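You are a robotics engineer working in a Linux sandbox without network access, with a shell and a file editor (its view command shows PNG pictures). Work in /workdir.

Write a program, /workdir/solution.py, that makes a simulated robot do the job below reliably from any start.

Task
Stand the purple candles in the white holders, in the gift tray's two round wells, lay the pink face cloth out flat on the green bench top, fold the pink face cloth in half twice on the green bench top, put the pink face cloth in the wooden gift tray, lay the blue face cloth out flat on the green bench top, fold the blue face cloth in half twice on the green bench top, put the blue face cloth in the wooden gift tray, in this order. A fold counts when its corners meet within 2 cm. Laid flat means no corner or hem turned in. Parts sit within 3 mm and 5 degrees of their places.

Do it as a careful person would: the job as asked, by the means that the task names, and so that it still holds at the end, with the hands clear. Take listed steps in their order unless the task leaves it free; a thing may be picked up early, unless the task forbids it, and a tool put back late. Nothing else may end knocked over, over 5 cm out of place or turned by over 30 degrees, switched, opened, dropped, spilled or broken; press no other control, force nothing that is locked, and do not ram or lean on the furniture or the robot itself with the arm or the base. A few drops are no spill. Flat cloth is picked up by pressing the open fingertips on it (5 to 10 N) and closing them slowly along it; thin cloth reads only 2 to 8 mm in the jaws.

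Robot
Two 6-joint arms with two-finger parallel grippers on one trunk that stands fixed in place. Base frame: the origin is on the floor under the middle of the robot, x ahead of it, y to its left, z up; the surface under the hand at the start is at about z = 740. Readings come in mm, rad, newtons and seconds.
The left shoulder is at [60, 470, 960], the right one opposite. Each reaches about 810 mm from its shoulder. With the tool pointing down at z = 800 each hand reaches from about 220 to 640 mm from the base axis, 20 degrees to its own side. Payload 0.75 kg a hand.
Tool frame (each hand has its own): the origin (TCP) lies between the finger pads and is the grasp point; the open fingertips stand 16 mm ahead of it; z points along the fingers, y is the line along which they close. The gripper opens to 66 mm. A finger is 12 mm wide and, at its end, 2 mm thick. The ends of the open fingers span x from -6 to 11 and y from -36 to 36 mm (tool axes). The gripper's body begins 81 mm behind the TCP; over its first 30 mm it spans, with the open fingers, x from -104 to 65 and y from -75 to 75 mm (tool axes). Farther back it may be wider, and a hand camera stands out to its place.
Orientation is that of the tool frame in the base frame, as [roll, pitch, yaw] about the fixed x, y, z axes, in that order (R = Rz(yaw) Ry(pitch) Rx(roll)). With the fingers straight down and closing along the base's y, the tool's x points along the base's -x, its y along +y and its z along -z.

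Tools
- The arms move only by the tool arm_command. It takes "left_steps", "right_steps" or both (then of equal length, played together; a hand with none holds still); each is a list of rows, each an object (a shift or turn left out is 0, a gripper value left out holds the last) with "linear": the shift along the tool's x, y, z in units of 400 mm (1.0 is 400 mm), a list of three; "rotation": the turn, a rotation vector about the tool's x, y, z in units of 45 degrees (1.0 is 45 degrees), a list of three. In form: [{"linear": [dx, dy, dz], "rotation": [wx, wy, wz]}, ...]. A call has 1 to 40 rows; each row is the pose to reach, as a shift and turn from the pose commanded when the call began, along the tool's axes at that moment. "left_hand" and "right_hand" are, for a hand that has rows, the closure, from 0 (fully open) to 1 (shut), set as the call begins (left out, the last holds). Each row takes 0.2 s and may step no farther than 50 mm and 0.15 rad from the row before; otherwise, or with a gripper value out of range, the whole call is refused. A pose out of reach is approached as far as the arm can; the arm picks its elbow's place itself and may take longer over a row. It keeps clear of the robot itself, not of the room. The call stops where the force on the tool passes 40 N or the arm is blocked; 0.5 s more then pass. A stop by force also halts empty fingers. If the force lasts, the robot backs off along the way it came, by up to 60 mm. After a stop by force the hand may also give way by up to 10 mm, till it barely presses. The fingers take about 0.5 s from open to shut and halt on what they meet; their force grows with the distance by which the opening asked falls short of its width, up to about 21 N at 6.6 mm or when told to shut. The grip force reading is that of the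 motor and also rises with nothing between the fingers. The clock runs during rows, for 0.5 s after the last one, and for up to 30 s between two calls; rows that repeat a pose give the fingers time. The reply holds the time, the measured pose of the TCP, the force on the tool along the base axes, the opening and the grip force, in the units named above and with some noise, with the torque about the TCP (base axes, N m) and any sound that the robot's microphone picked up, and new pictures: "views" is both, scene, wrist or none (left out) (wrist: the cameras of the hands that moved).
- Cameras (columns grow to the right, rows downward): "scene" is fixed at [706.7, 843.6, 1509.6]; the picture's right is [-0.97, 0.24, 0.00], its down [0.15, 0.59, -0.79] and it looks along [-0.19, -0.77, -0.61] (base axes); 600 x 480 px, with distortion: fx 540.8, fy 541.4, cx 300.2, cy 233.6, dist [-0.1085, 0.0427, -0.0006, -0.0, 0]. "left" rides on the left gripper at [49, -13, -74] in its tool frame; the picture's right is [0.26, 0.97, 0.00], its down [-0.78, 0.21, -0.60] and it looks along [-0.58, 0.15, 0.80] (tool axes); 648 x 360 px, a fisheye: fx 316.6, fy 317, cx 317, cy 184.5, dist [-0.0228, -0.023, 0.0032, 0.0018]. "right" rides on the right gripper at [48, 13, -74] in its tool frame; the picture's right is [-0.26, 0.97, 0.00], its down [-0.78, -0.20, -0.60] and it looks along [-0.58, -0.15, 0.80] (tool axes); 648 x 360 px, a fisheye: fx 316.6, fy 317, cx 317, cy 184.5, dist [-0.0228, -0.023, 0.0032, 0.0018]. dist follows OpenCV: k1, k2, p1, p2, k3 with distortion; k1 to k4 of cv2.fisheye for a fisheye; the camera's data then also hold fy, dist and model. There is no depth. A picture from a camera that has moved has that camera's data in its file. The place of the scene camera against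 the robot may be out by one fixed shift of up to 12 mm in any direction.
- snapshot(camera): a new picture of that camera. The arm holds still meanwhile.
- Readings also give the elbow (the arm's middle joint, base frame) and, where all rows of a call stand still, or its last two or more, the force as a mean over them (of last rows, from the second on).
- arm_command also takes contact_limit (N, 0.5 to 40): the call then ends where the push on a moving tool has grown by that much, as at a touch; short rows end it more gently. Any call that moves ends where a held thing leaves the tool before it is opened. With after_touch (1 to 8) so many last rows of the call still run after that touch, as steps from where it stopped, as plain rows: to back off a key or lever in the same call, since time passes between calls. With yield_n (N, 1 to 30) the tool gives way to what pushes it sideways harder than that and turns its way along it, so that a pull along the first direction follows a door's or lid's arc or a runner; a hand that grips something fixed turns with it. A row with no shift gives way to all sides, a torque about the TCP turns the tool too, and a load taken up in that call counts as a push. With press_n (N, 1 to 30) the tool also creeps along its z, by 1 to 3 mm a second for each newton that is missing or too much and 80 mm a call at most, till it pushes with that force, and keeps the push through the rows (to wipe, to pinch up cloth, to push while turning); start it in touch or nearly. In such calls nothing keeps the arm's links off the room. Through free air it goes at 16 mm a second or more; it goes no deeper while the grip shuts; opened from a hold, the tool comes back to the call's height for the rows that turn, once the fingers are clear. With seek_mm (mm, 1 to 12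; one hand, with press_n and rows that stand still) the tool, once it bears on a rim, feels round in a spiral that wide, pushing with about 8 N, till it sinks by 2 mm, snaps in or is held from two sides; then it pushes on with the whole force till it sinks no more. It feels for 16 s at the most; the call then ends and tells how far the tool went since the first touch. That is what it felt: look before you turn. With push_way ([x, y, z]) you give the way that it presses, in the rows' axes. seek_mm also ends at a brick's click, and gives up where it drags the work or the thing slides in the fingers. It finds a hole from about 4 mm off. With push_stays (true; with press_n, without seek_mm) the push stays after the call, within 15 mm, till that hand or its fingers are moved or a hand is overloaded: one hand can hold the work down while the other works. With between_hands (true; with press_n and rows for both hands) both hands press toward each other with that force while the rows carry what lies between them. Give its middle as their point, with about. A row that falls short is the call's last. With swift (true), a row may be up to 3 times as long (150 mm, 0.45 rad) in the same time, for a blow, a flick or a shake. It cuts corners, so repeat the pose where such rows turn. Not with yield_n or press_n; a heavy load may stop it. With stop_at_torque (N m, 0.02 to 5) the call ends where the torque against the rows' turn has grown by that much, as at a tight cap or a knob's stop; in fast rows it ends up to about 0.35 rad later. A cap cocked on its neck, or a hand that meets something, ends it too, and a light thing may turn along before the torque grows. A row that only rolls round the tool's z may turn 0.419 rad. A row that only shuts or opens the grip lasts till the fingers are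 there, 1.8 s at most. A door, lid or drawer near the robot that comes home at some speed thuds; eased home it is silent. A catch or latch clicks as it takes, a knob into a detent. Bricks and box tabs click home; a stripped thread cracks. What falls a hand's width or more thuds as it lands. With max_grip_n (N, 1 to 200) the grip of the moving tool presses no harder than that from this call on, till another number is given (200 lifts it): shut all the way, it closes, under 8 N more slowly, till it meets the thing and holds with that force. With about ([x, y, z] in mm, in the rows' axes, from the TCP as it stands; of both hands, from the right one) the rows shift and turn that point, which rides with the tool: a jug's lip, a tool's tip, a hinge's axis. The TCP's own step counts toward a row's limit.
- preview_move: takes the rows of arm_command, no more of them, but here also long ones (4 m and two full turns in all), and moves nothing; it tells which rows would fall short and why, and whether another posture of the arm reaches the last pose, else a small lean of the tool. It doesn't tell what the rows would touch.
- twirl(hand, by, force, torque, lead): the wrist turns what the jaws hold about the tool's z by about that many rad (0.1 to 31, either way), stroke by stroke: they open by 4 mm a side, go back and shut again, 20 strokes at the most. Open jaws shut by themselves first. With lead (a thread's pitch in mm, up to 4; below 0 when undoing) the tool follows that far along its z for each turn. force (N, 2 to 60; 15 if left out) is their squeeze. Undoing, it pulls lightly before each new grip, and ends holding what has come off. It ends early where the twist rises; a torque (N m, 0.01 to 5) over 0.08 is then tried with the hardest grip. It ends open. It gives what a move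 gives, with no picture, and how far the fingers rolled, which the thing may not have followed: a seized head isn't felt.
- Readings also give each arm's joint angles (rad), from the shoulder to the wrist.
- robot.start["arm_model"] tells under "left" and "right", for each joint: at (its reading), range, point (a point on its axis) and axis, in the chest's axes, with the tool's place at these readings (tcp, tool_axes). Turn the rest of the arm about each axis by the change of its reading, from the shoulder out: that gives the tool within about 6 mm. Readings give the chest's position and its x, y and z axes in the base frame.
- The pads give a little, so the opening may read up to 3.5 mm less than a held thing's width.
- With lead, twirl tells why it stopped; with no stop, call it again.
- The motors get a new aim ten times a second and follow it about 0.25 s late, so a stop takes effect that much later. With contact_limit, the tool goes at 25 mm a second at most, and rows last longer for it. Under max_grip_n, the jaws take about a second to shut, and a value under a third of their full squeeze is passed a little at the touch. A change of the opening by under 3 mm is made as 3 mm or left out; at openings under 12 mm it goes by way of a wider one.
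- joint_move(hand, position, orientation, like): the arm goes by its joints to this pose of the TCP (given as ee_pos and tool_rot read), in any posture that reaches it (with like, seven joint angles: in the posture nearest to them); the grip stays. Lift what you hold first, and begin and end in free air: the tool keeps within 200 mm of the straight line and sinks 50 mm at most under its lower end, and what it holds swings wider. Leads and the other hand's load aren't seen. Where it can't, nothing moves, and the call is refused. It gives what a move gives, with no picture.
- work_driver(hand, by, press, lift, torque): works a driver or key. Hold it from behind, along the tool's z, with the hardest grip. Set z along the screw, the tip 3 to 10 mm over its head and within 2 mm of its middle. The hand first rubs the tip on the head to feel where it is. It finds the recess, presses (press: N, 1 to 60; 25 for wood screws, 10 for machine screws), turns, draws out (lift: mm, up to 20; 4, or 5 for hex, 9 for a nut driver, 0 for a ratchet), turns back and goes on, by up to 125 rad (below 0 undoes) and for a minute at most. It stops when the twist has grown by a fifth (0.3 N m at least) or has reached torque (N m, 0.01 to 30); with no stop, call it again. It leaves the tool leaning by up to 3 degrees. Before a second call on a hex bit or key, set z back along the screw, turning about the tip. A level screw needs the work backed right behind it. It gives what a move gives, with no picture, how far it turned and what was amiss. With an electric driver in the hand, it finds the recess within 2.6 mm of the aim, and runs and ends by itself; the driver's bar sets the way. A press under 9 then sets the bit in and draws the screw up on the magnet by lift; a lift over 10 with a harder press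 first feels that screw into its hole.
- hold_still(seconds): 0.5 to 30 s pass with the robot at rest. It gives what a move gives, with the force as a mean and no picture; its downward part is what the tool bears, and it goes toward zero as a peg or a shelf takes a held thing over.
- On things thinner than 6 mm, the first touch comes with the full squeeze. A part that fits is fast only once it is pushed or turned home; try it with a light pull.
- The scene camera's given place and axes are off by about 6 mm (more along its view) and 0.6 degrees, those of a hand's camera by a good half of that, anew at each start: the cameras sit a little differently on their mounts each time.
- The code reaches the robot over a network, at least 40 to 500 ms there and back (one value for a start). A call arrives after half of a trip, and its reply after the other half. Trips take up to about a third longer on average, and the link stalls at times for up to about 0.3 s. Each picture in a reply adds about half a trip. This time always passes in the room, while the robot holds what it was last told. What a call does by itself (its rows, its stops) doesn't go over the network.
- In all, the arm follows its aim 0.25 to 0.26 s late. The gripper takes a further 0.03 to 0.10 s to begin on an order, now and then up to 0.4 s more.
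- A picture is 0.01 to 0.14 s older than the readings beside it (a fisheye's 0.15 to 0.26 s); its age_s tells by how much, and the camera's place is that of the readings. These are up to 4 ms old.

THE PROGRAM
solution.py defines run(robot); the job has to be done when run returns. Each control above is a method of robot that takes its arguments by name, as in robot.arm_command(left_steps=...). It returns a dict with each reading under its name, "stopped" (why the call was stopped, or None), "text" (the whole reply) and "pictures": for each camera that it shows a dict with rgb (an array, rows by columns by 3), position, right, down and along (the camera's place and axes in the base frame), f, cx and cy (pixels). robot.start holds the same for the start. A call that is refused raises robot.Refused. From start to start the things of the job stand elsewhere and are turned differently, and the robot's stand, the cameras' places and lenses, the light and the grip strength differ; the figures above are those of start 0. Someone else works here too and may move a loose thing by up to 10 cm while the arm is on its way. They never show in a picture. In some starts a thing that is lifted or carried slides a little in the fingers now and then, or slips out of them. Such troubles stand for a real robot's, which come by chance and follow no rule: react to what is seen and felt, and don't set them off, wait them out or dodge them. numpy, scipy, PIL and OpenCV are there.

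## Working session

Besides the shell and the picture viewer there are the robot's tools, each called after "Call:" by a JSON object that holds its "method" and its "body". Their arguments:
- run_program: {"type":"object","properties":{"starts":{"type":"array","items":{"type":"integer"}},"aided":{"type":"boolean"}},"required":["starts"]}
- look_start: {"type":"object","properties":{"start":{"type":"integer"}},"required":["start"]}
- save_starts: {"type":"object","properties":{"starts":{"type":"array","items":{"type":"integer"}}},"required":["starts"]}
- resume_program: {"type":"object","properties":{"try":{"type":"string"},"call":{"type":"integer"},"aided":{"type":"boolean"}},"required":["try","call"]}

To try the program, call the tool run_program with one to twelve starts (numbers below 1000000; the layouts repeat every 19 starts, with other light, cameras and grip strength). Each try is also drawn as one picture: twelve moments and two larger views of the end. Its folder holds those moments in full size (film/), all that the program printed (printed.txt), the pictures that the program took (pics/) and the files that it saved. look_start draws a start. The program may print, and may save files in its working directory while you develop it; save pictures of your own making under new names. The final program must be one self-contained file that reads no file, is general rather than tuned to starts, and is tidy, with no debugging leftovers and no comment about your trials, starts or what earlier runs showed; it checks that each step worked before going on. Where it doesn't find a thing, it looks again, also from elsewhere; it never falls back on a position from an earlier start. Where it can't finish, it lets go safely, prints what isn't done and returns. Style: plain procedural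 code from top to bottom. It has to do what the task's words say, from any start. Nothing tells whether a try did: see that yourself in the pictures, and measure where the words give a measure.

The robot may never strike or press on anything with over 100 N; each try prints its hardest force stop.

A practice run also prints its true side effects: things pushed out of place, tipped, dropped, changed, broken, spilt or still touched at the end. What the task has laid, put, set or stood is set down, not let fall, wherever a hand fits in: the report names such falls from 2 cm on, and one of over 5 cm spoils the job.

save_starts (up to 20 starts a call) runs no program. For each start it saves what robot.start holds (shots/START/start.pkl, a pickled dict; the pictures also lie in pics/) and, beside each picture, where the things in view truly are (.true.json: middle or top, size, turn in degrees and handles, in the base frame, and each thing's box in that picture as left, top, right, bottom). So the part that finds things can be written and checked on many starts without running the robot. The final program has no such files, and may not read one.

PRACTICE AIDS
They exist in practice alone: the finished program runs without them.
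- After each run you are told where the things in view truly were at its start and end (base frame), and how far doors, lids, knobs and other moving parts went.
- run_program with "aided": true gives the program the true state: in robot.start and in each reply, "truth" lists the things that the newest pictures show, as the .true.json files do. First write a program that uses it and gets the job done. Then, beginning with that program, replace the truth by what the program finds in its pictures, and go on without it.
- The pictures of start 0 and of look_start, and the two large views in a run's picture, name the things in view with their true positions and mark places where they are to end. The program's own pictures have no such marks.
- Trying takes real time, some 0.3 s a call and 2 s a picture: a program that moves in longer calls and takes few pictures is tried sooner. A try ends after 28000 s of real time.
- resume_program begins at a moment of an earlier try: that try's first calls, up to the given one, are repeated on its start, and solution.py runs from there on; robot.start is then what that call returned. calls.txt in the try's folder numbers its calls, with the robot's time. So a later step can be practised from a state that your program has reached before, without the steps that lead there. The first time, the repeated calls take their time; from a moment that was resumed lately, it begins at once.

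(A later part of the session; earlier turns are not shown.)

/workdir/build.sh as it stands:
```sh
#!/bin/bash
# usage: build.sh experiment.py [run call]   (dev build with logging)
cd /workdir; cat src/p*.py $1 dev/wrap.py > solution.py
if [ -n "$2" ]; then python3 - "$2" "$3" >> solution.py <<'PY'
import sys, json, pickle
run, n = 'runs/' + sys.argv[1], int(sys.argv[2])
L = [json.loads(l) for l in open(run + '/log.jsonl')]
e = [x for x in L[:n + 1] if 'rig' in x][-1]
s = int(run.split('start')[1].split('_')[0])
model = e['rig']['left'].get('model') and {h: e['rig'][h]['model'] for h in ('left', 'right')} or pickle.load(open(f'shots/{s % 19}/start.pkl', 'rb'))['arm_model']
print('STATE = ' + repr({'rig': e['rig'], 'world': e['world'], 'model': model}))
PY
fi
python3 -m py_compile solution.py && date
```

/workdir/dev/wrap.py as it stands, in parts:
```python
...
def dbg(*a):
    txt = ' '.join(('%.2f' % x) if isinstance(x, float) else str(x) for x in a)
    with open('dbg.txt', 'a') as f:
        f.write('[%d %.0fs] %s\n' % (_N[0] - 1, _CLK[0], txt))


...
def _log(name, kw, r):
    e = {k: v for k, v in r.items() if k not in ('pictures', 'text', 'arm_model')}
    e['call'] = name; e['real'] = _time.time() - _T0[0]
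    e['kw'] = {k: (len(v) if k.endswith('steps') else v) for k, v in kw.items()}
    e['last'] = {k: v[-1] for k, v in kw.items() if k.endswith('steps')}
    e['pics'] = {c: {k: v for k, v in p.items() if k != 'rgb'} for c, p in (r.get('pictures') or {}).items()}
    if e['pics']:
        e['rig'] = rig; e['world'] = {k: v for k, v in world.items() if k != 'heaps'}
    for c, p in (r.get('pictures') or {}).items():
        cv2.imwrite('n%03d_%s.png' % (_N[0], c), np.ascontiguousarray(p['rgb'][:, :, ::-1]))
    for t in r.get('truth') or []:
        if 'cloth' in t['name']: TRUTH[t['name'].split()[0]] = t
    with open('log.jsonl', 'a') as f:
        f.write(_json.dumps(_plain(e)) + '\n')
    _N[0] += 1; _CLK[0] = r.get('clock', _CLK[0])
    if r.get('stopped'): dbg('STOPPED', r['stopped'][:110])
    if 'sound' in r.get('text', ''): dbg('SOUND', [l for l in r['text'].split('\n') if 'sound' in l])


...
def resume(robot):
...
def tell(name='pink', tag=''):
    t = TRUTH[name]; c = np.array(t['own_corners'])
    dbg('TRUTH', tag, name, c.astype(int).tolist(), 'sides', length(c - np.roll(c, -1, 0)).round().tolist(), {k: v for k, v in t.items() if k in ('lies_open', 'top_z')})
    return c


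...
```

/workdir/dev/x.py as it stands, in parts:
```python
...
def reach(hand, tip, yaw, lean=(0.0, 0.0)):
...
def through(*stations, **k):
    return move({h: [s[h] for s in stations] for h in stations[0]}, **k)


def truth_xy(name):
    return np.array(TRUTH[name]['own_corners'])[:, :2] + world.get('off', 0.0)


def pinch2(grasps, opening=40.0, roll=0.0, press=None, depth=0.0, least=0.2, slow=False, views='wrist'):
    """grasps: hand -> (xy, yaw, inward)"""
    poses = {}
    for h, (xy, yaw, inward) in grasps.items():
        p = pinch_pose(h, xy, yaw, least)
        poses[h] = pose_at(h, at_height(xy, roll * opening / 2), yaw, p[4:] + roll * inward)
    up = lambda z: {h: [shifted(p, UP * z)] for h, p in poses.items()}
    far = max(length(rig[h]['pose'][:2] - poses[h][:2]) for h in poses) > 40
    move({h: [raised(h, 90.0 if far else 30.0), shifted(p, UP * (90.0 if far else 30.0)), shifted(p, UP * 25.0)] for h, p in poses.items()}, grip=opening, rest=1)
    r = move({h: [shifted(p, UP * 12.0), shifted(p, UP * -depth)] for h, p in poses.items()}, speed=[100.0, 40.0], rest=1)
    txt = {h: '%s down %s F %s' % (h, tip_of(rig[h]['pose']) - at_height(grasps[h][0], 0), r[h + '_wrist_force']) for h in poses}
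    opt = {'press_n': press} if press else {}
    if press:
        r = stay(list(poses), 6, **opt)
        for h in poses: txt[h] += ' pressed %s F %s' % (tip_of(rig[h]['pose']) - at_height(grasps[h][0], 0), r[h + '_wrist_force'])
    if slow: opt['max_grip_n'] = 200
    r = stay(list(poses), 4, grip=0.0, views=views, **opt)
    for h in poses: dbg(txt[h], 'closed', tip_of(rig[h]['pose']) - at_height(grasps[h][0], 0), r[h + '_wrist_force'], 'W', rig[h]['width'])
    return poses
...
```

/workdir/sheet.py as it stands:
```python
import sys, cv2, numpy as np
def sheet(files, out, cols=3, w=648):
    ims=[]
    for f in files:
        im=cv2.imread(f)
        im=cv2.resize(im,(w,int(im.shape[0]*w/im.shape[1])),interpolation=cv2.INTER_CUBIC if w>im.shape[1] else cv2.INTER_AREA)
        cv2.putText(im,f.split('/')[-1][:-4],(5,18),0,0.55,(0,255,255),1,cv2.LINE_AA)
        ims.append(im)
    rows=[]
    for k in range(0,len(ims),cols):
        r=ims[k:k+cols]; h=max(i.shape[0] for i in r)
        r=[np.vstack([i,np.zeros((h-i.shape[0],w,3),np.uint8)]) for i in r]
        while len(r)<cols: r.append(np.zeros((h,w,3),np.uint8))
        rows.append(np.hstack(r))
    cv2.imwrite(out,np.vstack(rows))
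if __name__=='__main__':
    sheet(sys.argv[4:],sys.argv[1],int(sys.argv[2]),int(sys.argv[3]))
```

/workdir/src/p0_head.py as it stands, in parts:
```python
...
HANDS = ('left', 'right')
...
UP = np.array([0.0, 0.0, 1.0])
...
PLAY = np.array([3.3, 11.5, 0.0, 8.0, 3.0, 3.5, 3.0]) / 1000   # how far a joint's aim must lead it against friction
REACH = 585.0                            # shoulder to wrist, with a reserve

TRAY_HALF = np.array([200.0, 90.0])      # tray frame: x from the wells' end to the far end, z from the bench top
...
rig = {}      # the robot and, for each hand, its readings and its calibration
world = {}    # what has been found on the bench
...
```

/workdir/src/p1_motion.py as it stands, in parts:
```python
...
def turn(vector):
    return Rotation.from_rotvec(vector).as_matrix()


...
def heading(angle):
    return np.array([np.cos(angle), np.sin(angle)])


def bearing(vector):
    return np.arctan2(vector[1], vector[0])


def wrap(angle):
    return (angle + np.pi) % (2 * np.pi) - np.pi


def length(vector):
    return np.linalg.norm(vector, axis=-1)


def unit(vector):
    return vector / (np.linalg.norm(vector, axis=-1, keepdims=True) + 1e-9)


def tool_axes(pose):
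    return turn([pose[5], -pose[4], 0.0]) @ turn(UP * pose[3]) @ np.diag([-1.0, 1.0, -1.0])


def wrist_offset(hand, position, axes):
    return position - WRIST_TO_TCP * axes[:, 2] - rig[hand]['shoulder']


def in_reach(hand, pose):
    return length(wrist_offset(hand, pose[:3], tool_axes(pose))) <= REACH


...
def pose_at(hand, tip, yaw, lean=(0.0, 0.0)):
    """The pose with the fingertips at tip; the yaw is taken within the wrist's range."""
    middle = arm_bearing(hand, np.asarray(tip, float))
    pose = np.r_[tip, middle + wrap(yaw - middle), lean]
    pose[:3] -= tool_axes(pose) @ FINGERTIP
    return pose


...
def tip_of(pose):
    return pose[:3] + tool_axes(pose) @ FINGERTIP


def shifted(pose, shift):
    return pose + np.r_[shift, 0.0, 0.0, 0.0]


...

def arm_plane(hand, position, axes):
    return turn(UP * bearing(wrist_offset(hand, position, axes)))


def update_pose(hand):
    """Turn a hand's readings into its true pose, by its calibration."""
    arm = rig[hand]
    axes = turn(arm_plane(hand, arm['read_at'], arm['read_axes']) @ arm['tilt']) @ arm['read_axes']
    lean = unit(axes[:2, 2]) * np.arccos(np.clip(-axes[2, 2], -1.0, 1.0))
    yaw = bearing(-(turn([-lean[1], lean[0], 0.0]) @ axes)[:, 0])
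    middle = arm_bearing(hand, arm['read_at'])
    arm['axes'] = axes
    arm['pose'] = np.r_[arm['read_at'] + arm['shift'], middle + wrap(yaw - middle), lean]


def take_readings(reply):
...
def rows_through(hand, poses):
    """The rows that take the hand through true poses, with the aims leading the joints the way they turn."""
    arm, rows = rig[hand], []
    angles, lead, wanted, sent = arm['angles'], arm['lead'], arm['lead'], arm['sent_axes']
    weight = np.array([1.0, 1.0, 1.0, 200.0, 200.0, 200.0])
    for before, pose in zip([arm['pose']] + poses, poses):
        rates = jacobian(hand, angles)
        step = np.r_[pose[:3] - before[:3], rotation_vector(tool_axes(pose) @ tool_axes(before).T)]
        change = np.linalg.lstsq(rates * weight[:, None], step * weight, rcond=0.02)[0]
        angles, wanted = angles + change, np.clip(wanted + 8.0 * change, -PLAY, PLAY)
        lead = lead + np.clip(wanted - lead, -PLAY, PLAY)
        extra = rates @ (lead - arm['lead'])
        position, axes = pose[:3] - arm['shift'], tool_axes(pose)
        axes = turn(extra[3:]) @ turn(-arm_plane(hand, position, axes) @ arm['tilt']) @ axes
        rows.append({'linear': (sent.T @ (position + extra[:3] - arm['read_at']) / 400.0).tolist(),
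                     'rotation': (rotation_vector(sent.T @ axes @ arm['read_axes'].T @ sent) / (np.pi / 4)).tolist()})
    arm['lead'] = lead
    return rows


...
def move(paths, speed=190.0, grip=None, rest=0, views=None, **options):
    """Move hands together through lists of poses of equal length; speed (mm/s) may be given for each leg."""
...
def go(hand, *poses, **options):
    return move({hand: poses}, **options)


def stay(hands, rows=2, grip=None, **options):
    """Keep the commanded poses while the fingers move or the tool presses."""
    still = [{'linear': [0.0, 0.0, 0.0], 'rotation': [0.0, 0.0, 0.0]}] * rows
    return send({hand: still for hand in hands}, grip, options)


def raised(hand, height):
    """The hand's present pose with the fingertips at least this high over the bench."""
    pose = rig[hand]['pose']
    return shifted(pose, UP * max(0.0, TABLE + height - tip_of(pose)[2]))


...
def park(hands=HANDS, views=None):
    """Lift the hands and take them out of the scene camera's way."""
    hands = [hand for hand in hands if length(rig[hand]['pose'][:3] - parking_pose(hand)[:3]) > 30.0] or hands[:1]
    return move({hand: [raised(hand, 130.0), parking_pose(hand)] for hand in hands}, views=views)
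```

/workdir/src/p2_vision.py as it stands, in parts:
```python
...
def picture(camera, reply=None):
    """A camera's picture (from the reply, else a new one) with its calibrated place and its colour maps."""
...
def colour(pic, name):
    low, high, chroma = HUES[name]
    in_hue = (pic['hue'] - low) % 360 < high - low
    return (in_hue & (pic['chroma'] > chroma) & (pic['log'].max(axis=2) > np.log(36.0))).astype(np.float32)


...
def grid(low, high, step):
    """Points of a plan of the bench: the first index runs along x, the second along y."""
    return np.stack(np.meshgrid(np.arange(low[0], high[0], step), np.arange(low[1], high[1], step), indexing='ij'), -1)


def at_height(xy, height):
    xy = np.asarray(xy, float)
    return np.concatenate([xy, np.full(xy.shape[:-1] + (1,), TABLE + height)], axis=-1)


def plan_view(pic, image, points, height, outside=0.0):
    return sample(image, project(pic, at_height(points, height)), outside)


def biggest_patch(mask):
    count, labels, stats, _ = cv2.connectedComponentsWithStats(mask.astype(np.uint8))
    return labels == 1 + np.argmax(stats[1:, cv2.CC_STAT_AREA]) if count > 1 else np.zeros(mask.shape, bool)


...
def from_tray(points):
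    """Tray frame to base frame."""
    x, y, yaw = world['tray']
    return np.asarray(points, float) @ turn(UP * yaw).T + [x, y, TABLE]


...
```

View /workdir/view/a.png

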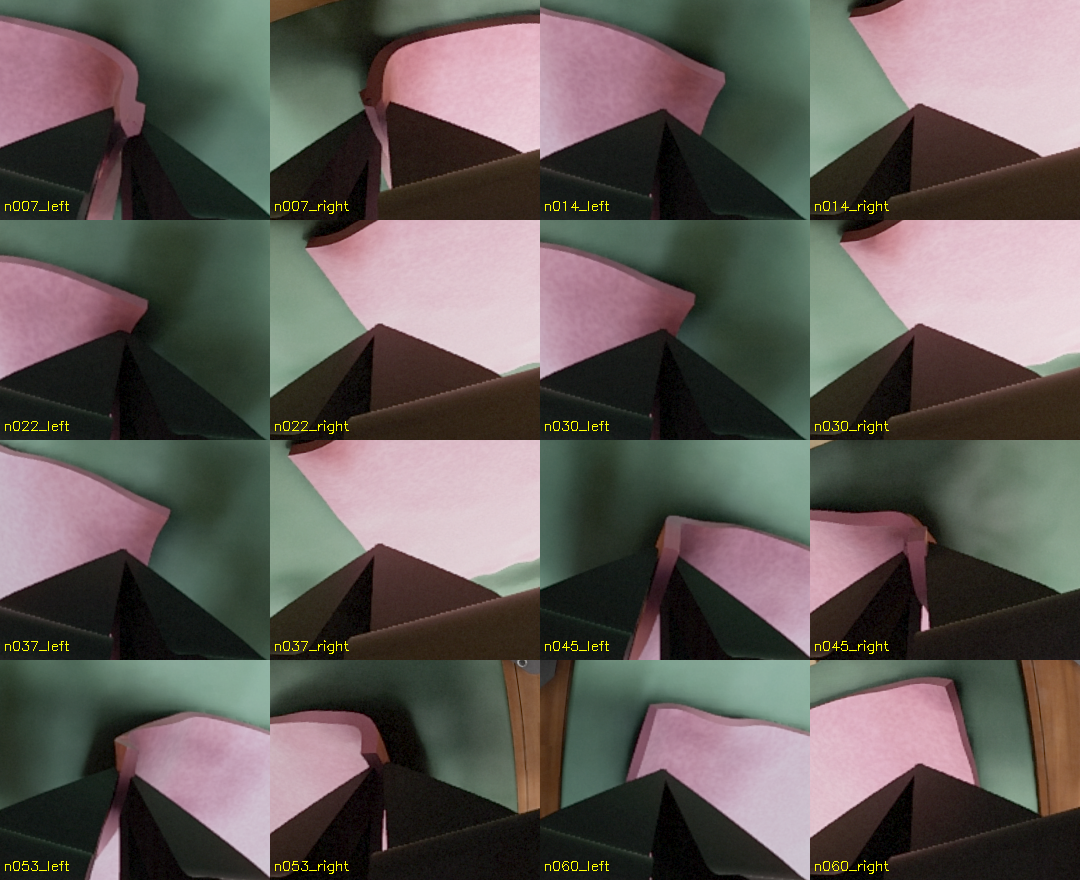

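```bash
cd /workdir; python3 - <<'EOF'
import re
p='src/p1_motion.py'; s=open(p).read()
s=s.replace('''def in_reach(hand, pose):
    return length(wrist_offset(hand, pose[:3], tool_axes(pose))) <= REACH
''','''def arm_plane(hand, position, axes):
    return turn(UP * bearing(wrist_offset(hand, position, axes)))


def as_read(hand, pose):
    """The position and axes that the readings show when the hand truly has this pose."""
    position, axes = pose[:3] - rig[hand]['shift'], tool_axes(pose)
    return position, turn(-arm_plane(hand, position, axes) @ rig[hand]['tilt']) @ axes


def in_reach(hand, pose):
    wrist = wrist_offset(hand, *as_read(hand, pose))
    upper_arm = np.arcsin(wrist[2] / length(wrist)) + np.arccos(min(1.0, length(wrist) / ARM))
    return length(wrist) <= REACH and upper_arm >= LOWEST_UPPER_ARM
''')
s=s.replace('''def arm_plane(hand, position, axes):
    return turn(UP * bearing(wrist_offset(hand, position, axes)))


def update_pose''','''def update_pose''')
s=s.replace('''        position, axes = pose[:3] - arm['shift'], tool_axes(pose)
        axes = turn(extra[3:]) @ turn(-arm_plane(hand, position, axes) @ arm['tilt']) @ axes
''','''        position, axes = as_read(hand, pose)
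        axes = turn(extra[3:]) @ axes
''')
open(p,'w').write(s)
p='src/p0_head.py'; s=open(p).read()
s=s.replace("REACH = 585.0                            # shoulder to wrist, with a reserve\n","ARM, REACH = 605.0, 587.0                # shoulder to wrist: stretched out, and with a reserve\nLOWEST_UPPER_ARM = 0.19\n")
open(p,'w').write(s)
p='dev/wrap.py'; s=open(p).read()
s=s.replace("    if 'sound' in","    for k in r:\n        if 'out of reach' in k: dbg('SHORT', k[:6], r[k])\n    if 'sound' in")
open(p,'w').write(s)
EOF
python3 - <<'EOF'
s=open('/workdir/dev/c0.py').read()
i=s.index('def pinch2')
s=s[:i]+'''def pinch2(grasps, opening=30.0, roll=0.0, press=6.0, start=4.0, least=0.2, views='wrist'):
    """grasps: hand -> (xy, yaw, inward)"""
    poses = {}
    for h, (xy, yaw, inward) in grasps.items():
        for lean in np.arange(least, 0.9, 0.04):
            poses[h] = pose_at(h, at_height(xy, roll * opening / 2), yaw, lean * heading(yaw) + roll * inward)
            if in_reach(h, shifted(poses[h], UP * -8.0)): break
    dbg('pinch', poses)
    far = max(length(rig[h]['pose'][:2] - poses[h][:2]) for h in poses) > 40
    move({h: [raised(h, 90.0 if far else 30.0), shifted(p, UP * (90.0 if far else 30.0)), shifted(p, UP * (25.0 + start))] for h, p in poses.items()}, grip=opening, rest=1, views=views)
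    r = move({h: [shifted(p, UP * (start + 8.0)), shifted(p, UP * start)] for h, p in poses.items()}, speed=[100.0, 40.0])
    txt = {h: '%s down %s' % (h, tip_of(rig[h]['pose']) - at_height(grasps[h][0], 0)) for h in poses}
    way = np.mean([rig[h]['sent_axes'].T @ -UP for h in poses], axis=0)
    opt = {'press_n': press, 'push_way': way.tolist()}
    r = stay(list(poses), 6, views=views, **opt)
    for h in poses: txt[h] += ' pressed %s F %s' % (tip_of(rig[h]['pose']) - at_height(grasps[h][0], 0), r[h + '_wrist_force'])
    r = stay(list(poses), 4, grip=0.0, views=views, **opt)
    for h in poses: dbg(txt[h], 'closed', tip_of(rig[h]['pose']) - at_height(grasps[h][0], 0), r[h + '_wrist_force'], 'W', rig[h]['width'])
    return poses
'''
open('/workdir/dev/c0.py','w').write(s)
EOF
cat dev/c0.py > dev/x.py; cat >> dev/x.py <<'EOF'
def run(robot):
    resume(robot)
    rig['left']['shift'][2] -= 5; update_pose('left')
    park(views='scene'); tell()
    fr, nr, nl, fl = truth_xy('pink')
    h = unit(fl - fr); n = np.array([-h[1], h[0]])
    g = {'left': fl - 17 * h + 3 * n, 'right': fr + 17 * h + 3 * n}
    poses = pinch2({'left': (g['left'], bearing(-h), n), 'right': (g['right'], bearing(h) - 0.3, n)})
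    def goal():
        fr, nr, nl, fl = truth_xy('pink')
        h2 = unit(nl - nr); n2 = np.array([-h2[1], h2[0]])
        return {'left': nl - 17 * h2 - 12 * n2, 'right': nr + 17 * h2 - 12 * n2}
    t = goal(); tell(tag='pinched')
    def at(k, z):
        yaw = {'left': poses['left'][3], 'right': poses['right'][3] + 0.6 * k}
        return {a: pose_at(a, at_height(g[a] + k * (t[a] - g[a]), z), yaw[a], poses[a][4:] * (1 - k) + k * 0.2 * heading(yaw[a])) for a in HANDS}
    through(at(0.06, 35), at(0.25, 78), at(0.5, 95), at(0.72, 78), at(0.86, 40), speed=120.0, rest=1, views='both'); tell(tag='near')
    t = goal()
    through(at(0.97, 26), at(1.0, 12), speed=60.0, rest=1, views='both'); tell(tag='down')
    stay(HANDS, 2, grip=30.0)
    move({k: [raised(k, 60.0)] for k in HANDS}, views='both', rest=1); tell(tag='let go')
    park(views='scene'); tell(tag='fold 1')
    c = truth_xy('pink')
    a, b = (c[2] + c[3]) / 2, (c[0] + c[1]) / 2
    h = unit(a - b); n = np.array([h[1], -h[0]])
    g2 = a + 58 * n - 3 * h
    p = pinch2({'left': (g2, bearing(n), -h)}, opening=36.0, roll=0.2, least=0.0)['left']
    def goal2():
        c = truth_xy('pink')
        return (c[0] + c[1]) / 2 + 58 * n + 12 * h
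    t2 = goal2(); tell(tag='pinched')
    at2 = lambda k, z: reach('left', at_height(g2 + k * (t2 - g2), z), p[3])
    go('left', at2(0.06, 35), at2(0.25, 78), at2(0.5, 95), at2(0.72, 82), at2(0.86, 50), speed=120.0, rest=1, views='both'); tell(tag='near')
    t2 = goal2()
    go('left', at2(0.97, 36), at2(1.0, 22), speed=60.0, rest=1, views='both'); tell(tag='down')
    stay(['left'], 2, grip=40.0)
    go('left', raised('left', 70.0), views='both', rest=1); tell(tag='let go')
    park(views='scene'); tell(tag='fold 2')
EOF
./build.sh dev/x.py 012_start2 14
```

```text
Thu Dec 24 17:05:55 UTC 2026
```

Call:
{"method": "resume_program", "body": {"try": "012_start2", "call": 145, "aided": true}}

```text
start 2: the program ran to its end; ended at 333 s after 20 calls; force stops 0; side effects: none; picture: runs/016_start2/film.png
truly, at the start (base frame, mm): white votive holder middle [308.0, 42.0, 764.0], turned 18.0 degrees; purple votive candle middle [405.0, 85.0, 774.0], turned -106.0 degrees; white votive holder middle [488.0, 143.0, 764.0], turned 86.0 degrees; purple votive candle middle [314.0, 142.0, 774.0], turned -60.0 degrees; pink face cloth middle [415.0, 354.0, 757.0], its own corners [[428.0, 440.0, 743.0], [383.0, 326.0, 743.0], [424.0, 343.0, 773.0], [509.0, 442.0, 743.0]], 39% lying open; green bench top top [599.0, 95.0, 740.0], turned -90.0 degrees; wooden gift tray top [526.0, -190.0, 745.0], turned -90.0 degrees; blue face cloth middle [601.0, 400.0, 767.0], its own corners [[591.0, 471.0, 743.0], [598.0, 367.0, 743.0], [560.0, 294.0, 743.0], [654.0, 396.0, 772.0]], 20% lying open; wooden gift tray middle [494.0, -190.0, 757.0], turned -90.0 degrees
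truly, at the end (base frame, mm): white votive holder middle [334.0, -228.0, 769.0], turned -46.0 degrees; purple votive candle middle [335.0, -229.0, 785.0], turned -170.0 degrees; white votive holder middle [333.0, -144.0, 769.0], turned 6.0 degrees; purple votive candle middle [333.0, -145.0, 785.0], turned -126.0 degrees; pink face cloth middle [358.0, 6.0, 754.0], its own corners [[306.0, -51.0, 750.0], [299.0, -57.0, 745.0], [297.0, -45.0, 762.0], [303.0, -68.0, 756.0]], 28% lying open; green bench top top [599.0, 95.0, 740.0], turned -90.0 degrees; wooden gift tray top [530.0, -188.0, 745.0], turned -90.0 degrees; blue face cloth middle [601.0, 400.0, 767.0], its own corners [[591.0, 471.0, 743.0], [598.0, 367.0, 743.0], [560.0, 294.0, 743.0], [654.0, 396.0, 772.0]], 20% lying open; lantern knob middle [359.0, 590.0, 754.0], turned 90.0 degrees; cream pillar candle middle [359.0, 665.0, 778.0], turned -90.0 degrees; red t-shirt middle [505.0, -538.0, 771.0], its own corners (two of the hem, then the upper outer ends) [[434.0, -540.0, 741.0], [496.0, -539.0, 742.0], [534.0, -634.0, 741.0], [447.0, -458.0, 746.0]], the middle of its top edge [588.0, -536.0, 743.0], 19% lying open; wooden gift tray middle [498.0, -188.0, 757.0], turned -90.0 degrees; lantern roof middle [519.0, 655.0, 776.0], turned -90.0 degrees
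real 139 s
```

```bash
cd /workdir; cat > last.sh <<'EOF'
#!/bin/bash
R=$(ls -d /workdir/runs/* | tail -1); echo $R; grep -v quiet $R/dbg.txt | sed "s/array//g; s/  */ /g; s/'//g; s/\[ /[/g" | cut -c1-${1:-230}; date
EOF
chmod +x last.sh; ./last.sh; R=$(ls -d runs/* | tail -1); ls $R/n*png | xargs -n1 basename | tr '\n' ' '
```

```text
/workdir/runs/016_start2
[2 286s] TRUTH pink [[545, -62, 743], [287, -75, 746], [280, 182, 752], [530, 192, 750]] sides [258.0, 257.0, 250.0, 255.0] {top_z: 752.0, lies_open: 1.0}
[2 286s] pinch {left: ([528. , 175.1, 756.3, -1.5, 0. , -0.2]), right: ([540.2, -48.6, 755.9, 1.3, 0.1, 0.4])}
[6 296s] left down [1.1 2.4 3.8] pressed [3.2 1.6 2.4] F [-0.8, 1.5, 10.8] closed [4.1 -0.3 3.5] [-4.1, 2.4, 8.3] W 3.20
[6 296s] right down [0.6 0.1 7.7] pressed [2.3 2. 2.1] F [-9.2, -7.7, 9.9] closed [2. 3.9 2.1] [-9.9, -7.1, 10.2] W 2.00
[6 296s] TRUTH pinched pink [[543, -50, 745], [309, -76, 746], [299, 181, 751], [528, 187, 753]] sides [235.0, 257.0, 229.0, 238.0] {top_z: 753.0, lies_open: 0.96}
[7 300s] TRUTH near pink [[353, -68, 774], [301, -74, 746], [295, 183, 751], [334, 176, 782]] sides [59.0, 257.0, 50.0, 245.0] {top_z: 782.0, lies_open: 0.54}
[8 303s] TRUTH down pink [[317, -63, 755], [300, -73, 746], [292, 183, 750], [306, 178, 761]] sides [22.0, 256.0, 18.0, 241.0] {top_z: 761.0, lies_open: 0.52}
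[10 306s] TRUTH let go pink [[311, -68, 754], [303, -72, 746], [293, 184, 751], [298, 182, 756]] sides [12.0, 256.0, 7.0, 250.0] {top_z: 759.0, lies_open: 0.52}
[11 311s] TRUTH fold 1 pink [[311, -68, 754], [303, -72, 746], [293, 184, 751], [298, 182, 756]] sides [12.0, 256.0, 7.0, 250.0] {top_z: 759.0, lies_open: 0.52}
[11 311s] pinch {left: ([356.4, 185.9, 759.3, 0. , 0. , -0.2])}
[15 320s] left down [0.8 1.8 7.2] pressed [0.9 1.7 2.4] F [-1.5, 1.4, 10.6] closed [2. -0.1 4.7] [-1.2, 0.9, 9.8] W 6.20
[15 320s] TRUTH pinched pink [[306, -49, 754], [298, -55, 746], [298, 200, 751], [308, 202, 762]] sides [13.0, 255.0, 15.0, 251.0] {top_z: 762.0, lies_open: 0.5}
[16 324s] TRUTH near pink [[306, -49, 754], [298, -55, 746], [297, 4, 798], [309, 9, 809]] sides [13.0, 79.0, 17.0, 80.0] {top_z: 816.0, lies_open: 0.29}
[17 326s] TRUTH down pink [[307, -51, 752], [299, -57, 746], [305, -39, 778], [315, -40, 787]] sides [12.0, 37.0, 13.0, 38.0] {top_z: 789.0, lies_open: 0.26}
[19 329s] TRUTH let go pink [[306, -51, 750], [299, -57, 745], [297, -45, 762], [303, -68, 756]] sides [10.0, 21.0, 25.0, 18.0] {top_z: 785.0, lies_open: 0.28}
[20 333s] TRUTH fold 2 pink [[306, -51, 750], [299, -57, 745], [297, -45, 762], [303, -68, 756]] sides [10.0, 21.0, 25.0, 18.0] {top_z: 785.0, lies_open: 0.28}
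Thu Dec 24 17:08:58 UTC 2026
n000_scene.png n002_scene.png n003_left.png n003_right.png n005_left.png n005_right.png n006_left.png n006_right.png n007_left.png n007_right.png n007_scene.png n008_left.png n008_right.png n008_scene.png n010_left.png n010_right.png n010_scene.png n011_scene.png n012_left.png n014_left.png n015_left.png n016_left.png n016_scene.png n017_left.png n017_scene.png n019_left.png n019_scene.png n020_scene.png 
```

```bash
cd /workdir; R=runs/016_start2; python3 - <<'EOF'
import cv2
for n in (11,20):
    im=cv2.imread(f'/workdir/runs/016_start2/n0{n}_scene.png')[165:315,220:490]
    cv2.imwrite(f'/workdir/view/s{n}.png',im)
EOF
python3 sheet.py view/a.png 3 520 $R/n007_left.png $R/n008_left.png $R/n010_left.png $R/n010_right.png view/s11.png $R/n012_left.png $R/n015_left.png $R/n016_left.png $R/n017_left.png $R/n019_left.png view/s20.png
```

```text
(no output)
```

View /workdir/view/a.png

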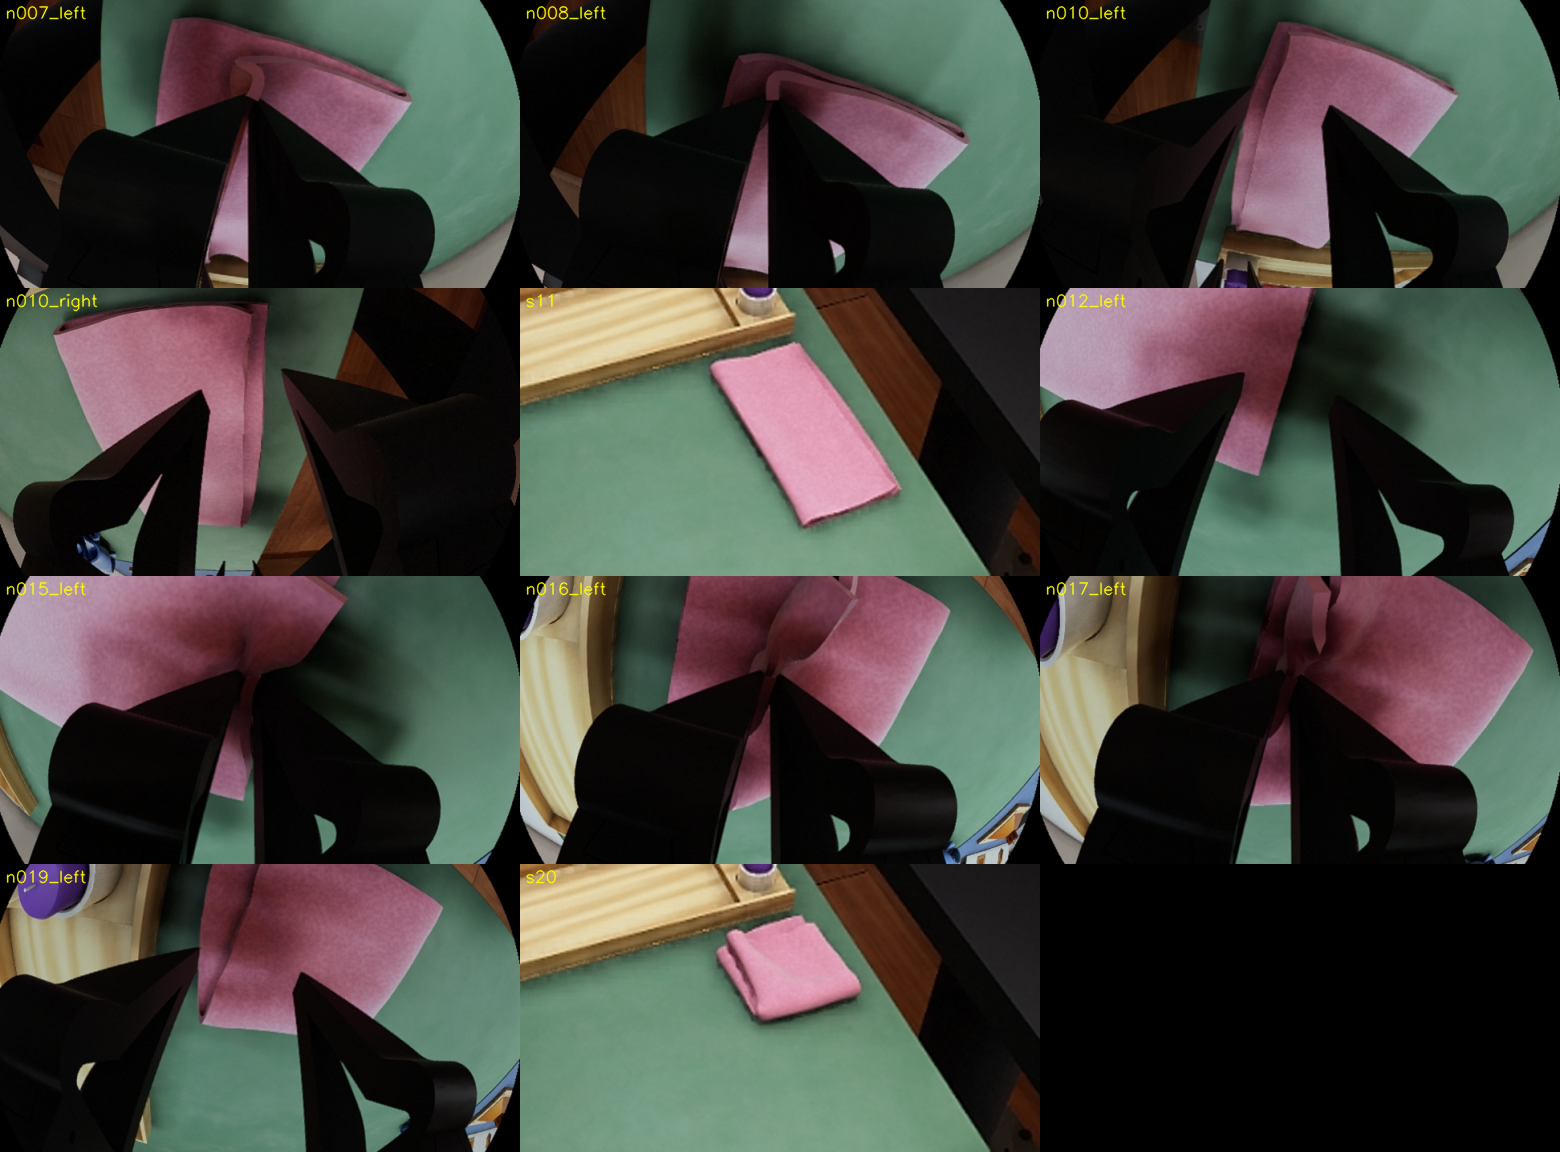

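```bash
cd /workdir; cat dev/c0.py > dev/x.py; cat >> dev/x.py <<'EOF'
def run(robot):
    resume(robot)
    park(views='scene'); tell()
    c = truth_xy('pink')
    a, b = (c[2] + c[3]) / 2, (c[0] + c[1]) / 2
    h = unit(a - b); n = np.array([h[1], -h[0]])
    g2 = a + 58 * n - 3 * h
    p = pinch2({'left': (g2, bearing(n), -h)}, opening=36.0, roll=0.25, least=0.0, views='none')['left']
    go('left', shifted(p, np.r_[10 * h, 8.0]), shifted(p, np.r_[100 * h, 8.0]), speed=100.0)
    stay(['left'], 2, grip=36.0)
    go('left', raised('left', 70.0), views='wrist', rest=1); tell(tag='shifted')
    c = truth_xy('pink')
    a, b = (c[2] + c[3]) / 2, (c[0] + c[1]) / 2
    h = unit(a - b); n = np.array([h[1], -h[0]])
    g2 = b + 55 * n + 5 * h
    p = pinch2({'left': (g2, bearing(n), h)}, opening=36.0, roll=0.25, least=0.0)['left']
    def goal2():
        c = truth_xy('pink')
        return (c[2] + c[3]) / 2 + 55 * n - 10 * h
    t2 = goal2(); tell(tag='pinched')
    at2 = lambda k, z, roll: pose_at('left', at_height(g2 + k * (t2 - g2), z), p[3], -roll * h)
    go('left', at2(0.06, 35, -0.2), at2(0.25, 80, 0.0), at2(0.5, 100, 0.3), speed=120.0, views='both'); tell(tag='apex')
    go('left', at2(0.72, 85, 0.6), at2(0.86, 55, 0.8), speed=120.0, rest=1, views='both'); tell(tag='near')
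    t2 = goal2()
    go('left', at2(0.97, 38, 0.85), at2(1.0, 26, 0.85), speed=60.0, rest=1, views='both'); tell(tag='down')
    stay(['left'], 2, grip=24.0, views='wrist')
    go('left', shifted(rig['left']['pose'], np.r_[30 * h, 20.0]), shifted(rig['left']['pose'], np.r_[40 * h, 60.0]), speed=80.0, views='both', rest=1); tell(tag='let go')
    park(views='scene'); tell(tag='fold 2')
EOF
./build.sh dev/x.py 016_start2 11
cat > dev/show.py <<'EOF'
"""show.py cols width n[slr]...: pictures of the last run; scene pictures are cut to the cloth"""
import sys, glob, cv2, numpy as np
R=sorted(glob.glob('/workdir/runs/*'))[-1]; args=sys.argv[1:]
if not args[0].isdigit(): R='/workdir/runs/'+args.pop(0)
cols,w=int(args[0]),int(args[1]); ims=[]
for a in args[2:]:
    cam={'s':'scene','l':'left','r':'right'}[a[-1]]; im=cv2.imread(f'{R}/n{int(a[:-1]):03d}_{cam}.png')
    if cam=='scene':
        f=cv2.GaussianBlur(im,(0,0),2).astype(float)+8; m=(f[...,2]>1.15*f[...,1])&(f[...,0]>1.02*f[...,1])&(f[...,1]>70)
        n,lab,st,ce=cv2.connectedComponentsWithStats(m.astype(np.uint8)); cx,cy=ce[1+st[1:,4].argmax()] if n>1 else (300,240)
        x=int(np.clip(cx-117,0,600-234)); y=int(np.clip(cy-65,0,480-130)); im=im[y:y+130,x:x+234]
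    else: im=np.clip(255*(im/255.)**0.75,0,255).astype(np.uint8)
    im=cv2.resize(im,(w,w*360//648),interpolation=cv2.INTER_CUBIC if cam=='scene' else cv2.INTER_AREA); cv2.putText(im,a,(3,15),0,.5,(0,255,255),1); ims.append(im)
while len(ims)%cols: ims.append(ims[0]*0)
cv2.imwrite('/workdir/view/a.png',np.vstack([np.hstack(ims[k:k+cols]) for k in range(0,len(ims),cols)]))
EOF
```

```text
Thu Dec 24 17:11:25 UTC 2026
```

Call:
{"method": "resume_program", "body": {"try": "016_start2", "call": 156, "aided": true}}

```text
start 2: the program ran to its end; ended at 349 s after 19 calls; force stops 0; side effects: none; picture: runs/017_start2/film.png
truly, at the start (base frame, mm): white votive holder middle [308.0, 42.0, 764.0], turned 18.0 degrees; purple votive candle middle [405.0, 85.0, 774.0], turned -106.0 degrees; white votive holder middle [488.0, 143.0, 764.0], turned 86.0 degrees; purple votive candle middle [314.0, 142.0, 774.0], turned -60.0 degrees; pink face cloth middle [415.0, 354.0, 757.0], its own corners [[428.0, 440.0, 743.0], [383.0, 326.0, 743.0], [424.0, 343.0, 773.0], [509.0, 442.0, 743.0]], 39% lying open; green bench top top [599.0, 95.0, 740.0], turned -90.0 degrees; wooden gift tray top [526.0, -190.0, 745.0], turned -90.0 degrees; blue face cloth middle [601.0, 400.0, 767.0], its own corners [[591.0, 471.0, 743.0], [598.0, 367.0, 743.0], [560.0, 294.0, 743.0], [654.0, 396.0, 772.0]], 20% lying open; wooden gift tray middle [494.0, -190.0, 757.0], turned -90.0 degrees
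truly, at the end (base frame, mm): white votive holder middle [334.0, -228.0, 769.0], turned -46.0 degrees; purple votive candle middle [335.0, -229.0, 785.0], turned -170.0 degrees; white votive holder middle [333.0, -144.0, 769.0], turned 6.0 degrees; purple votive candle middle [333.0, -145.0, 785.0], turned -126.0 degrees; pink face cloth middle [347.0, 231.0, 753.0], its own corners [[297.0, 304.0, 753.0], [287.0, 294.0, 759.0], [285.0, 290.0, 747.0], [292.0, 294.0, 750.0]], 27% lying open; green bench top top [599.0, 95.0, 740.0], turned -90.0 degrees; wooden gift tray top [530.0, -188.0, 745.0], turned -90.0 degrees; blue face cloth middle [601.0, 400.0, 767.0], its own corners [[591.0, 471.0, 743.0], [598.0, 367.0, 743.0], [560.0, 294.0, 743.0], [654.0, 396.0, 772.0]], 20% lying open; lantern knob middle [359.0, 590.0, 754.0], turned 90.0 degrees; cream pillar candle middle [359.0, 665.0, 778.0], turned -90.0 degrees; red t-shirt middle [505.0, -538.0, 771.0], its own corners (two of the hem, then the upper outer ends) [[434.0, -540.0, 741.0], [496.0, -539.0, 742.0], [534.0, -634.0, 741.0], [447.0, -458.0, 746.0]], the middle of its top edge [588.0, -536.0, 743.0], 19% lying open; lantern roof middle [519.0, 655.0, 776.0], turned -90.0 degrees; wooden gift tray middle [498.0, -188.0, 757.0], turned -90.0 degrees
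real 110 s
```

```bash
cd /workdir; ./last.sh; R=$(ls -d runs/* | tail -1); python3 dev/show.py 4 420 $(ls $R/n*png | xargs -n1 basename | sed 's/n0*\([0-9][0-9]*\)_\(.\).*/\1\2/' | tail -12)
```

```text
/workdir/runs/017_start2
[2 313s] TRUTH pink [[311, -68, 754], [303, -72, 746], [293, 184, 751], [298, 182, 756]] sides [12.0, 256.0, 7.0, 250.0] {top_z: 759.0, lies_open: 0.52}
[2 313s] pinch {left: ([356.4, 186.7, 760. , 0. , 0. , -0.2])}
[6 322s] left down [1.4 1. 7.5] pressed [1.1 0.9 3.5] F [0.5, 1.0, 7.8] closed [1.9 0.3 4.9] [0.9, 1.2, 11.4] W 5.30
[9 326s] TRUTH shifted pink [[285, 52, 754], [277, 44, 746], [289, 299, 750], [294, 304, 753]] sides [14.0, 255.0, 8.0, 252.0] {top_z: 760.0, lies_open: 0.52}
[9 326s] pinch {left: ([339. , 46.6, 760. , -0. , 0. , 0.2])}
[13 335s] left down [1.2 0.3 7.6] pressed [1.5 -0.9 4.2] F [-9.9, 17.6, 11.3] closed [4.1 -3.9 4.6] [-0.4, 0.1, 10.7] W 4.00
[13 335s] TRUTH pinched pink [[290, 42, 765], [282, 33, 751], [286, 287, 750], [292, 291, 753]] sides [18.0, 254.0, 8.0, 249.0] {top_z: 765.0, lies_open: 0.51}
[14 338s] TRUTH apex pink [[289, 183, 846], [280, 180, 844], [286, 287, 750], [292, 291, 753]] sides [10.0, 143.0, 8.0, 143.0] {top_z: 852.0, lies_open: 0.32}
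[15 340s] TRUTH near pink [[297, 271, 798], [288, 266, 800], [286, 287, 750], [292, 291, 752]] sides [10.0, 54.0, 7.0, 50.0] {top_z: 811.0, lies_open: 0.27}
[16 342s] TRUTH down pink [[298, 301, 767], [291, 297, 767], [286, 290, 749], [292, 294, 752]] sides [8.0, 20.0, 8.0, 18.0] {top_z: 785.0, lies_open: 0.26}
[18 346s] TRUTH let go pink [[297, 304, 753], [287, 294, 759], [285, 290, 747], [292, 294, 750]] sides [15.0, 13.0, 9.0, 12.0] {top_z: 782.0, lies_open: 0.27}
[19 349s] TRUTH fold 2 pink [[297, 304, 753], [287, 294, 759], [285, 290, 747], [292, 294, 750]] sides [15.0, 13.0, 9.0, 12.0] {top_z: 782.0, lies_open: 0.27}
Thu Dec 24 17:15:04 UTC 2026
```

View /workdir/view/a.png

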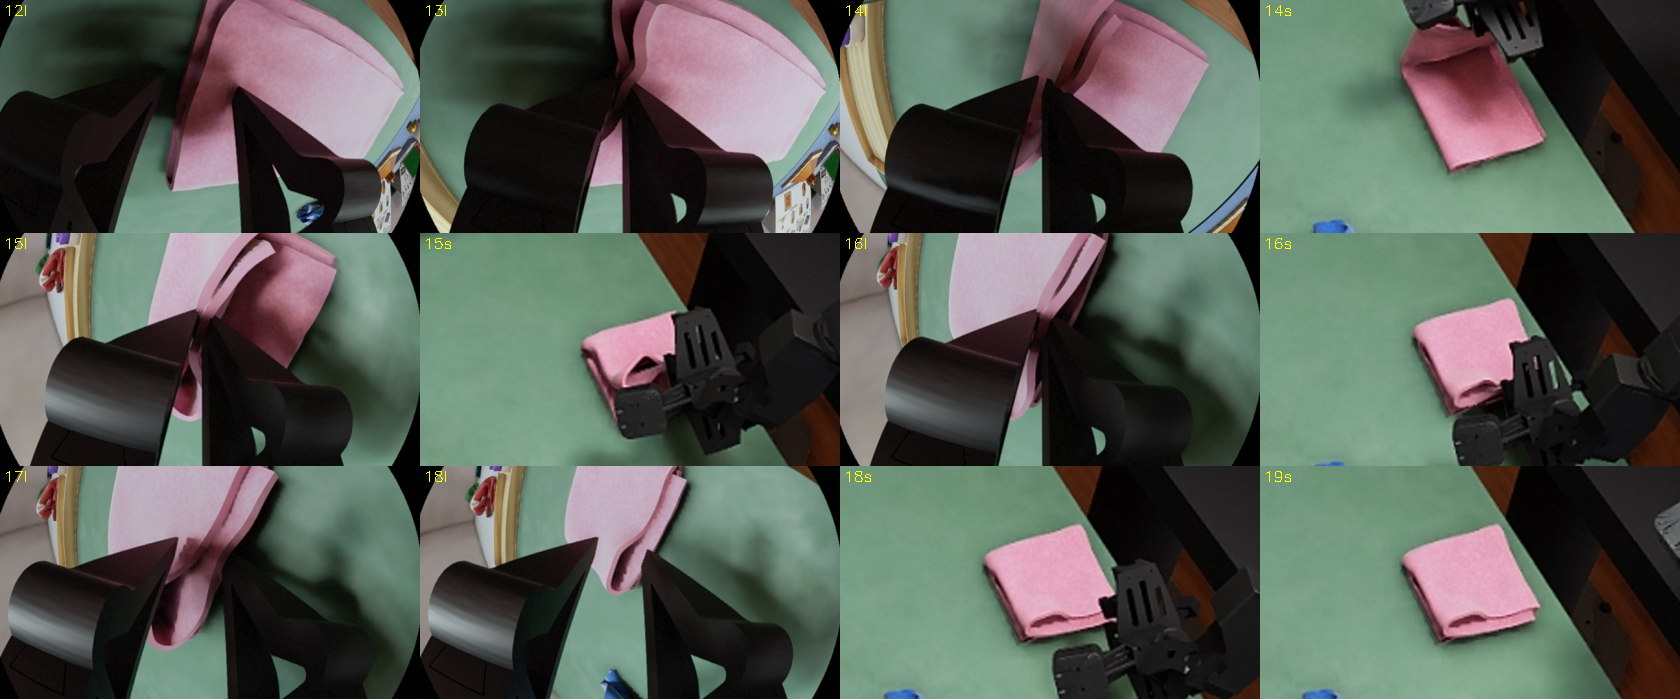

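```bash
cd /workdir; tail -1 runs/017_start2/calls.txt; cat dev/c0.py > dev/x.py; cat >> dev/x.py <<'EOF'
def run(robot):
    resume(robot)
    pic = picture('scene', park(views='scene')); tell()
    pts = grid((250, 100), (480, 350), 1.0)
    m = biggest_patch(plan_view(pic, colour(pic, 'pink'), pts, 15.0) > 0.5)
    mid = pts[m].mean(axis=0); y = np.percentile(pts[m][:, 1], 2)
    dbg('packet', mid, y)
    n = np.array([0.0, 1.0]); roll, w = 0.75, 50.0
    def scoop(d, z):
        tip = at_height(np.array([mid[0], y]) + (d + w / 2 * np.cos(roll)) * n, z + w / 2 * np.sin(roll))
        return pose_at('right', tip, 0.0, roll * n + [0.25, 0.0])
    dbg(in_reach('right', scoop(14, 0)))
    go('right', raised('right', 130), scoop(-15, 110), scoop(-15, 25), grip=w, rest=1, views='wrist')
    r = go('right', scoop(-15, 6), scoop(-15, -1), speed=[80.0, 30.0], rest=1, views='wrist'); dbg(r['right_wrist_force'], rig['right']['pose'] - scoop(-15, 0))
    r = go('right', scoop(12, -1), speed=50.0, rest=1, views='both'); dbg(r['right_wrist_force'], rig['right']['pose'] - scoop(12, 0)); tell(tag='in')
    r = stay(['right'], 4, grip=0.0, views='both'); dbg(r['right_wrist_force'], rig['right']['width']); tell(tag='closed')
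    p = rig['right']['pose']
    go('right', shifted(p, [0, 0, 40]), shifted(p, [0, -20, 130]), speed=100.0, rest=1, views='both'); tell(tag='up'); dbg(tip_of(rig['right']['pose']), rig['right']['width'])
    yaw = world['tray'][2]
    put = lambda x, z, r: pose_at('right', from_tray([x, 0.0, z]), yaw - np.pi / 2, r * heading(yaw))
    go('right', put(110, 160, 0.75), rest=2, views='both'); tell(tag='over'); dbg(tip_of(rig['right']['pose']), rig['right']['width'])
    go('right', put(115, 120, 0.75), put(100, 70, 0.75), speed=80.0, rest=1, views='both'); tell(tag='half')
    go('right', put(80, 22, 0.75), speed=80.0, rest=1, views='both'); tell(tag='down'); dbg(tip_of(rig['right']['pose']), rig['right']['width'])
    stay(['right'], 2, grip=32.0)
    go('right', put(45, 24, 0.75), put(35, 80, 0.75), speed=80.0, rest=1, views='both'); tell(tag='let go')
    park(views='scene'); tell(tag='packed')
EOF
./build.sh dev/x.py 017_start2 19
```

```text
175 348.7 s arm_command
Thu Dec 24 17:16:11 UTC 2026
```

Call:
{"method": "resume_program", "body": {"try": "017_start2", "call": 175, "aided": true}}

```text
start 2: the program ran to its end; ended at 383 s after 13 calls; force stops 1, the hardest at 40 N; side effects: none; picture: runs/018_start2/film.png
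truly, at the start (base frame, mm): white votive holder middle [308.0, 42.0, 764.0], turned 18.0 degrees; purple votive candle middle [405.0, 85.0, 774.0], turned -106.0 degrees; white votive holder middle [488.0, 143.0, 764.0], turned 86.0 degrees; purple votive candle middle [314.0, 142.0, 774.0], turned -60.0 degrees; pink face cloth middle [415.0, 354.0, 757.0], its own corners [[428.0, 440.0, 743.0], [383.0, 326.0, 743.0], [424.0, 343.0, 773.0], [509.0, 442.0, 743.0]], 39% lying open; green bench top top [599.0, 95.0, 740.0], turned -90.0 degrees; wooden gift tray top [526.0, -190.0, 745.0], turned -90.0 degrees; blue face cloth middle [601.0, 400.0, 767.0], its own corners [[591.0, 471.0, 743.0], [598.0, 367.0, 743.0], [560.0, 294.0, 743.0], [654.0, 396.0, 772.0]], 20% lying open; wooden gift tray middle [494.0, -190.0, 757.0], turned -90.0 degrees
truly, at the end (base frame, mm): white votive holder middle [334.0, -228.0, 769.0], turned -46.0 degrees; purple votive candle middle [335.0, -229.0, 785.0], turned -170.0 degrees; white votive holder middle [333.0, -144.0, 769.0], turned 6.0 degrees; purple votive candle middle [333.0, -145.0, 785.0], turned -126.0 degrees; pink face cloth middle [595.0, -178.0, 766.0], its own corners [[616.0, -128.0, 748.0], [648.0, -109.0, 752.0], [581.0, -126.0, 750.0], [602.0, -127.0, 750.0]], 23% lying open; green bench top top [599.0, 95.0, 740.0], turned -90.0 degrees; blue face cloth middle [601.0, 400.0, 767.0], its own corners [[591.0, 471.0, 743.0], [598.0, 367.0, 743.0], [560.0, 294.0, 743.0], [654.0, 396.0, 772.0]], 20% lying open; lantern knob middle [359.0, 590.0, 754.0], turned 90.0 degrees; cream pillar candle middle [359.0, 665.0, 778.0], turned -90.0 degrees; red t-shirt middle [505.0, -538.0, 771.0], its own corners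 (two of the hem, then the upper outer ends) [[434.0, -540.0, 741.0], [496.0, -539.0, 742.0], [534.0, -634.0, 741.0], [447.0, -458.0, 746.0]], the middle of its top edge [588.0, -536.0, 743.0], 19% lying open; lantern roof middle [519.0, 655.0, 776.0], turned -90.0 degrees; wooden gift tray middle [498.0, -188.0, 757.0], turned -90.0 degrees
real 112 s
```

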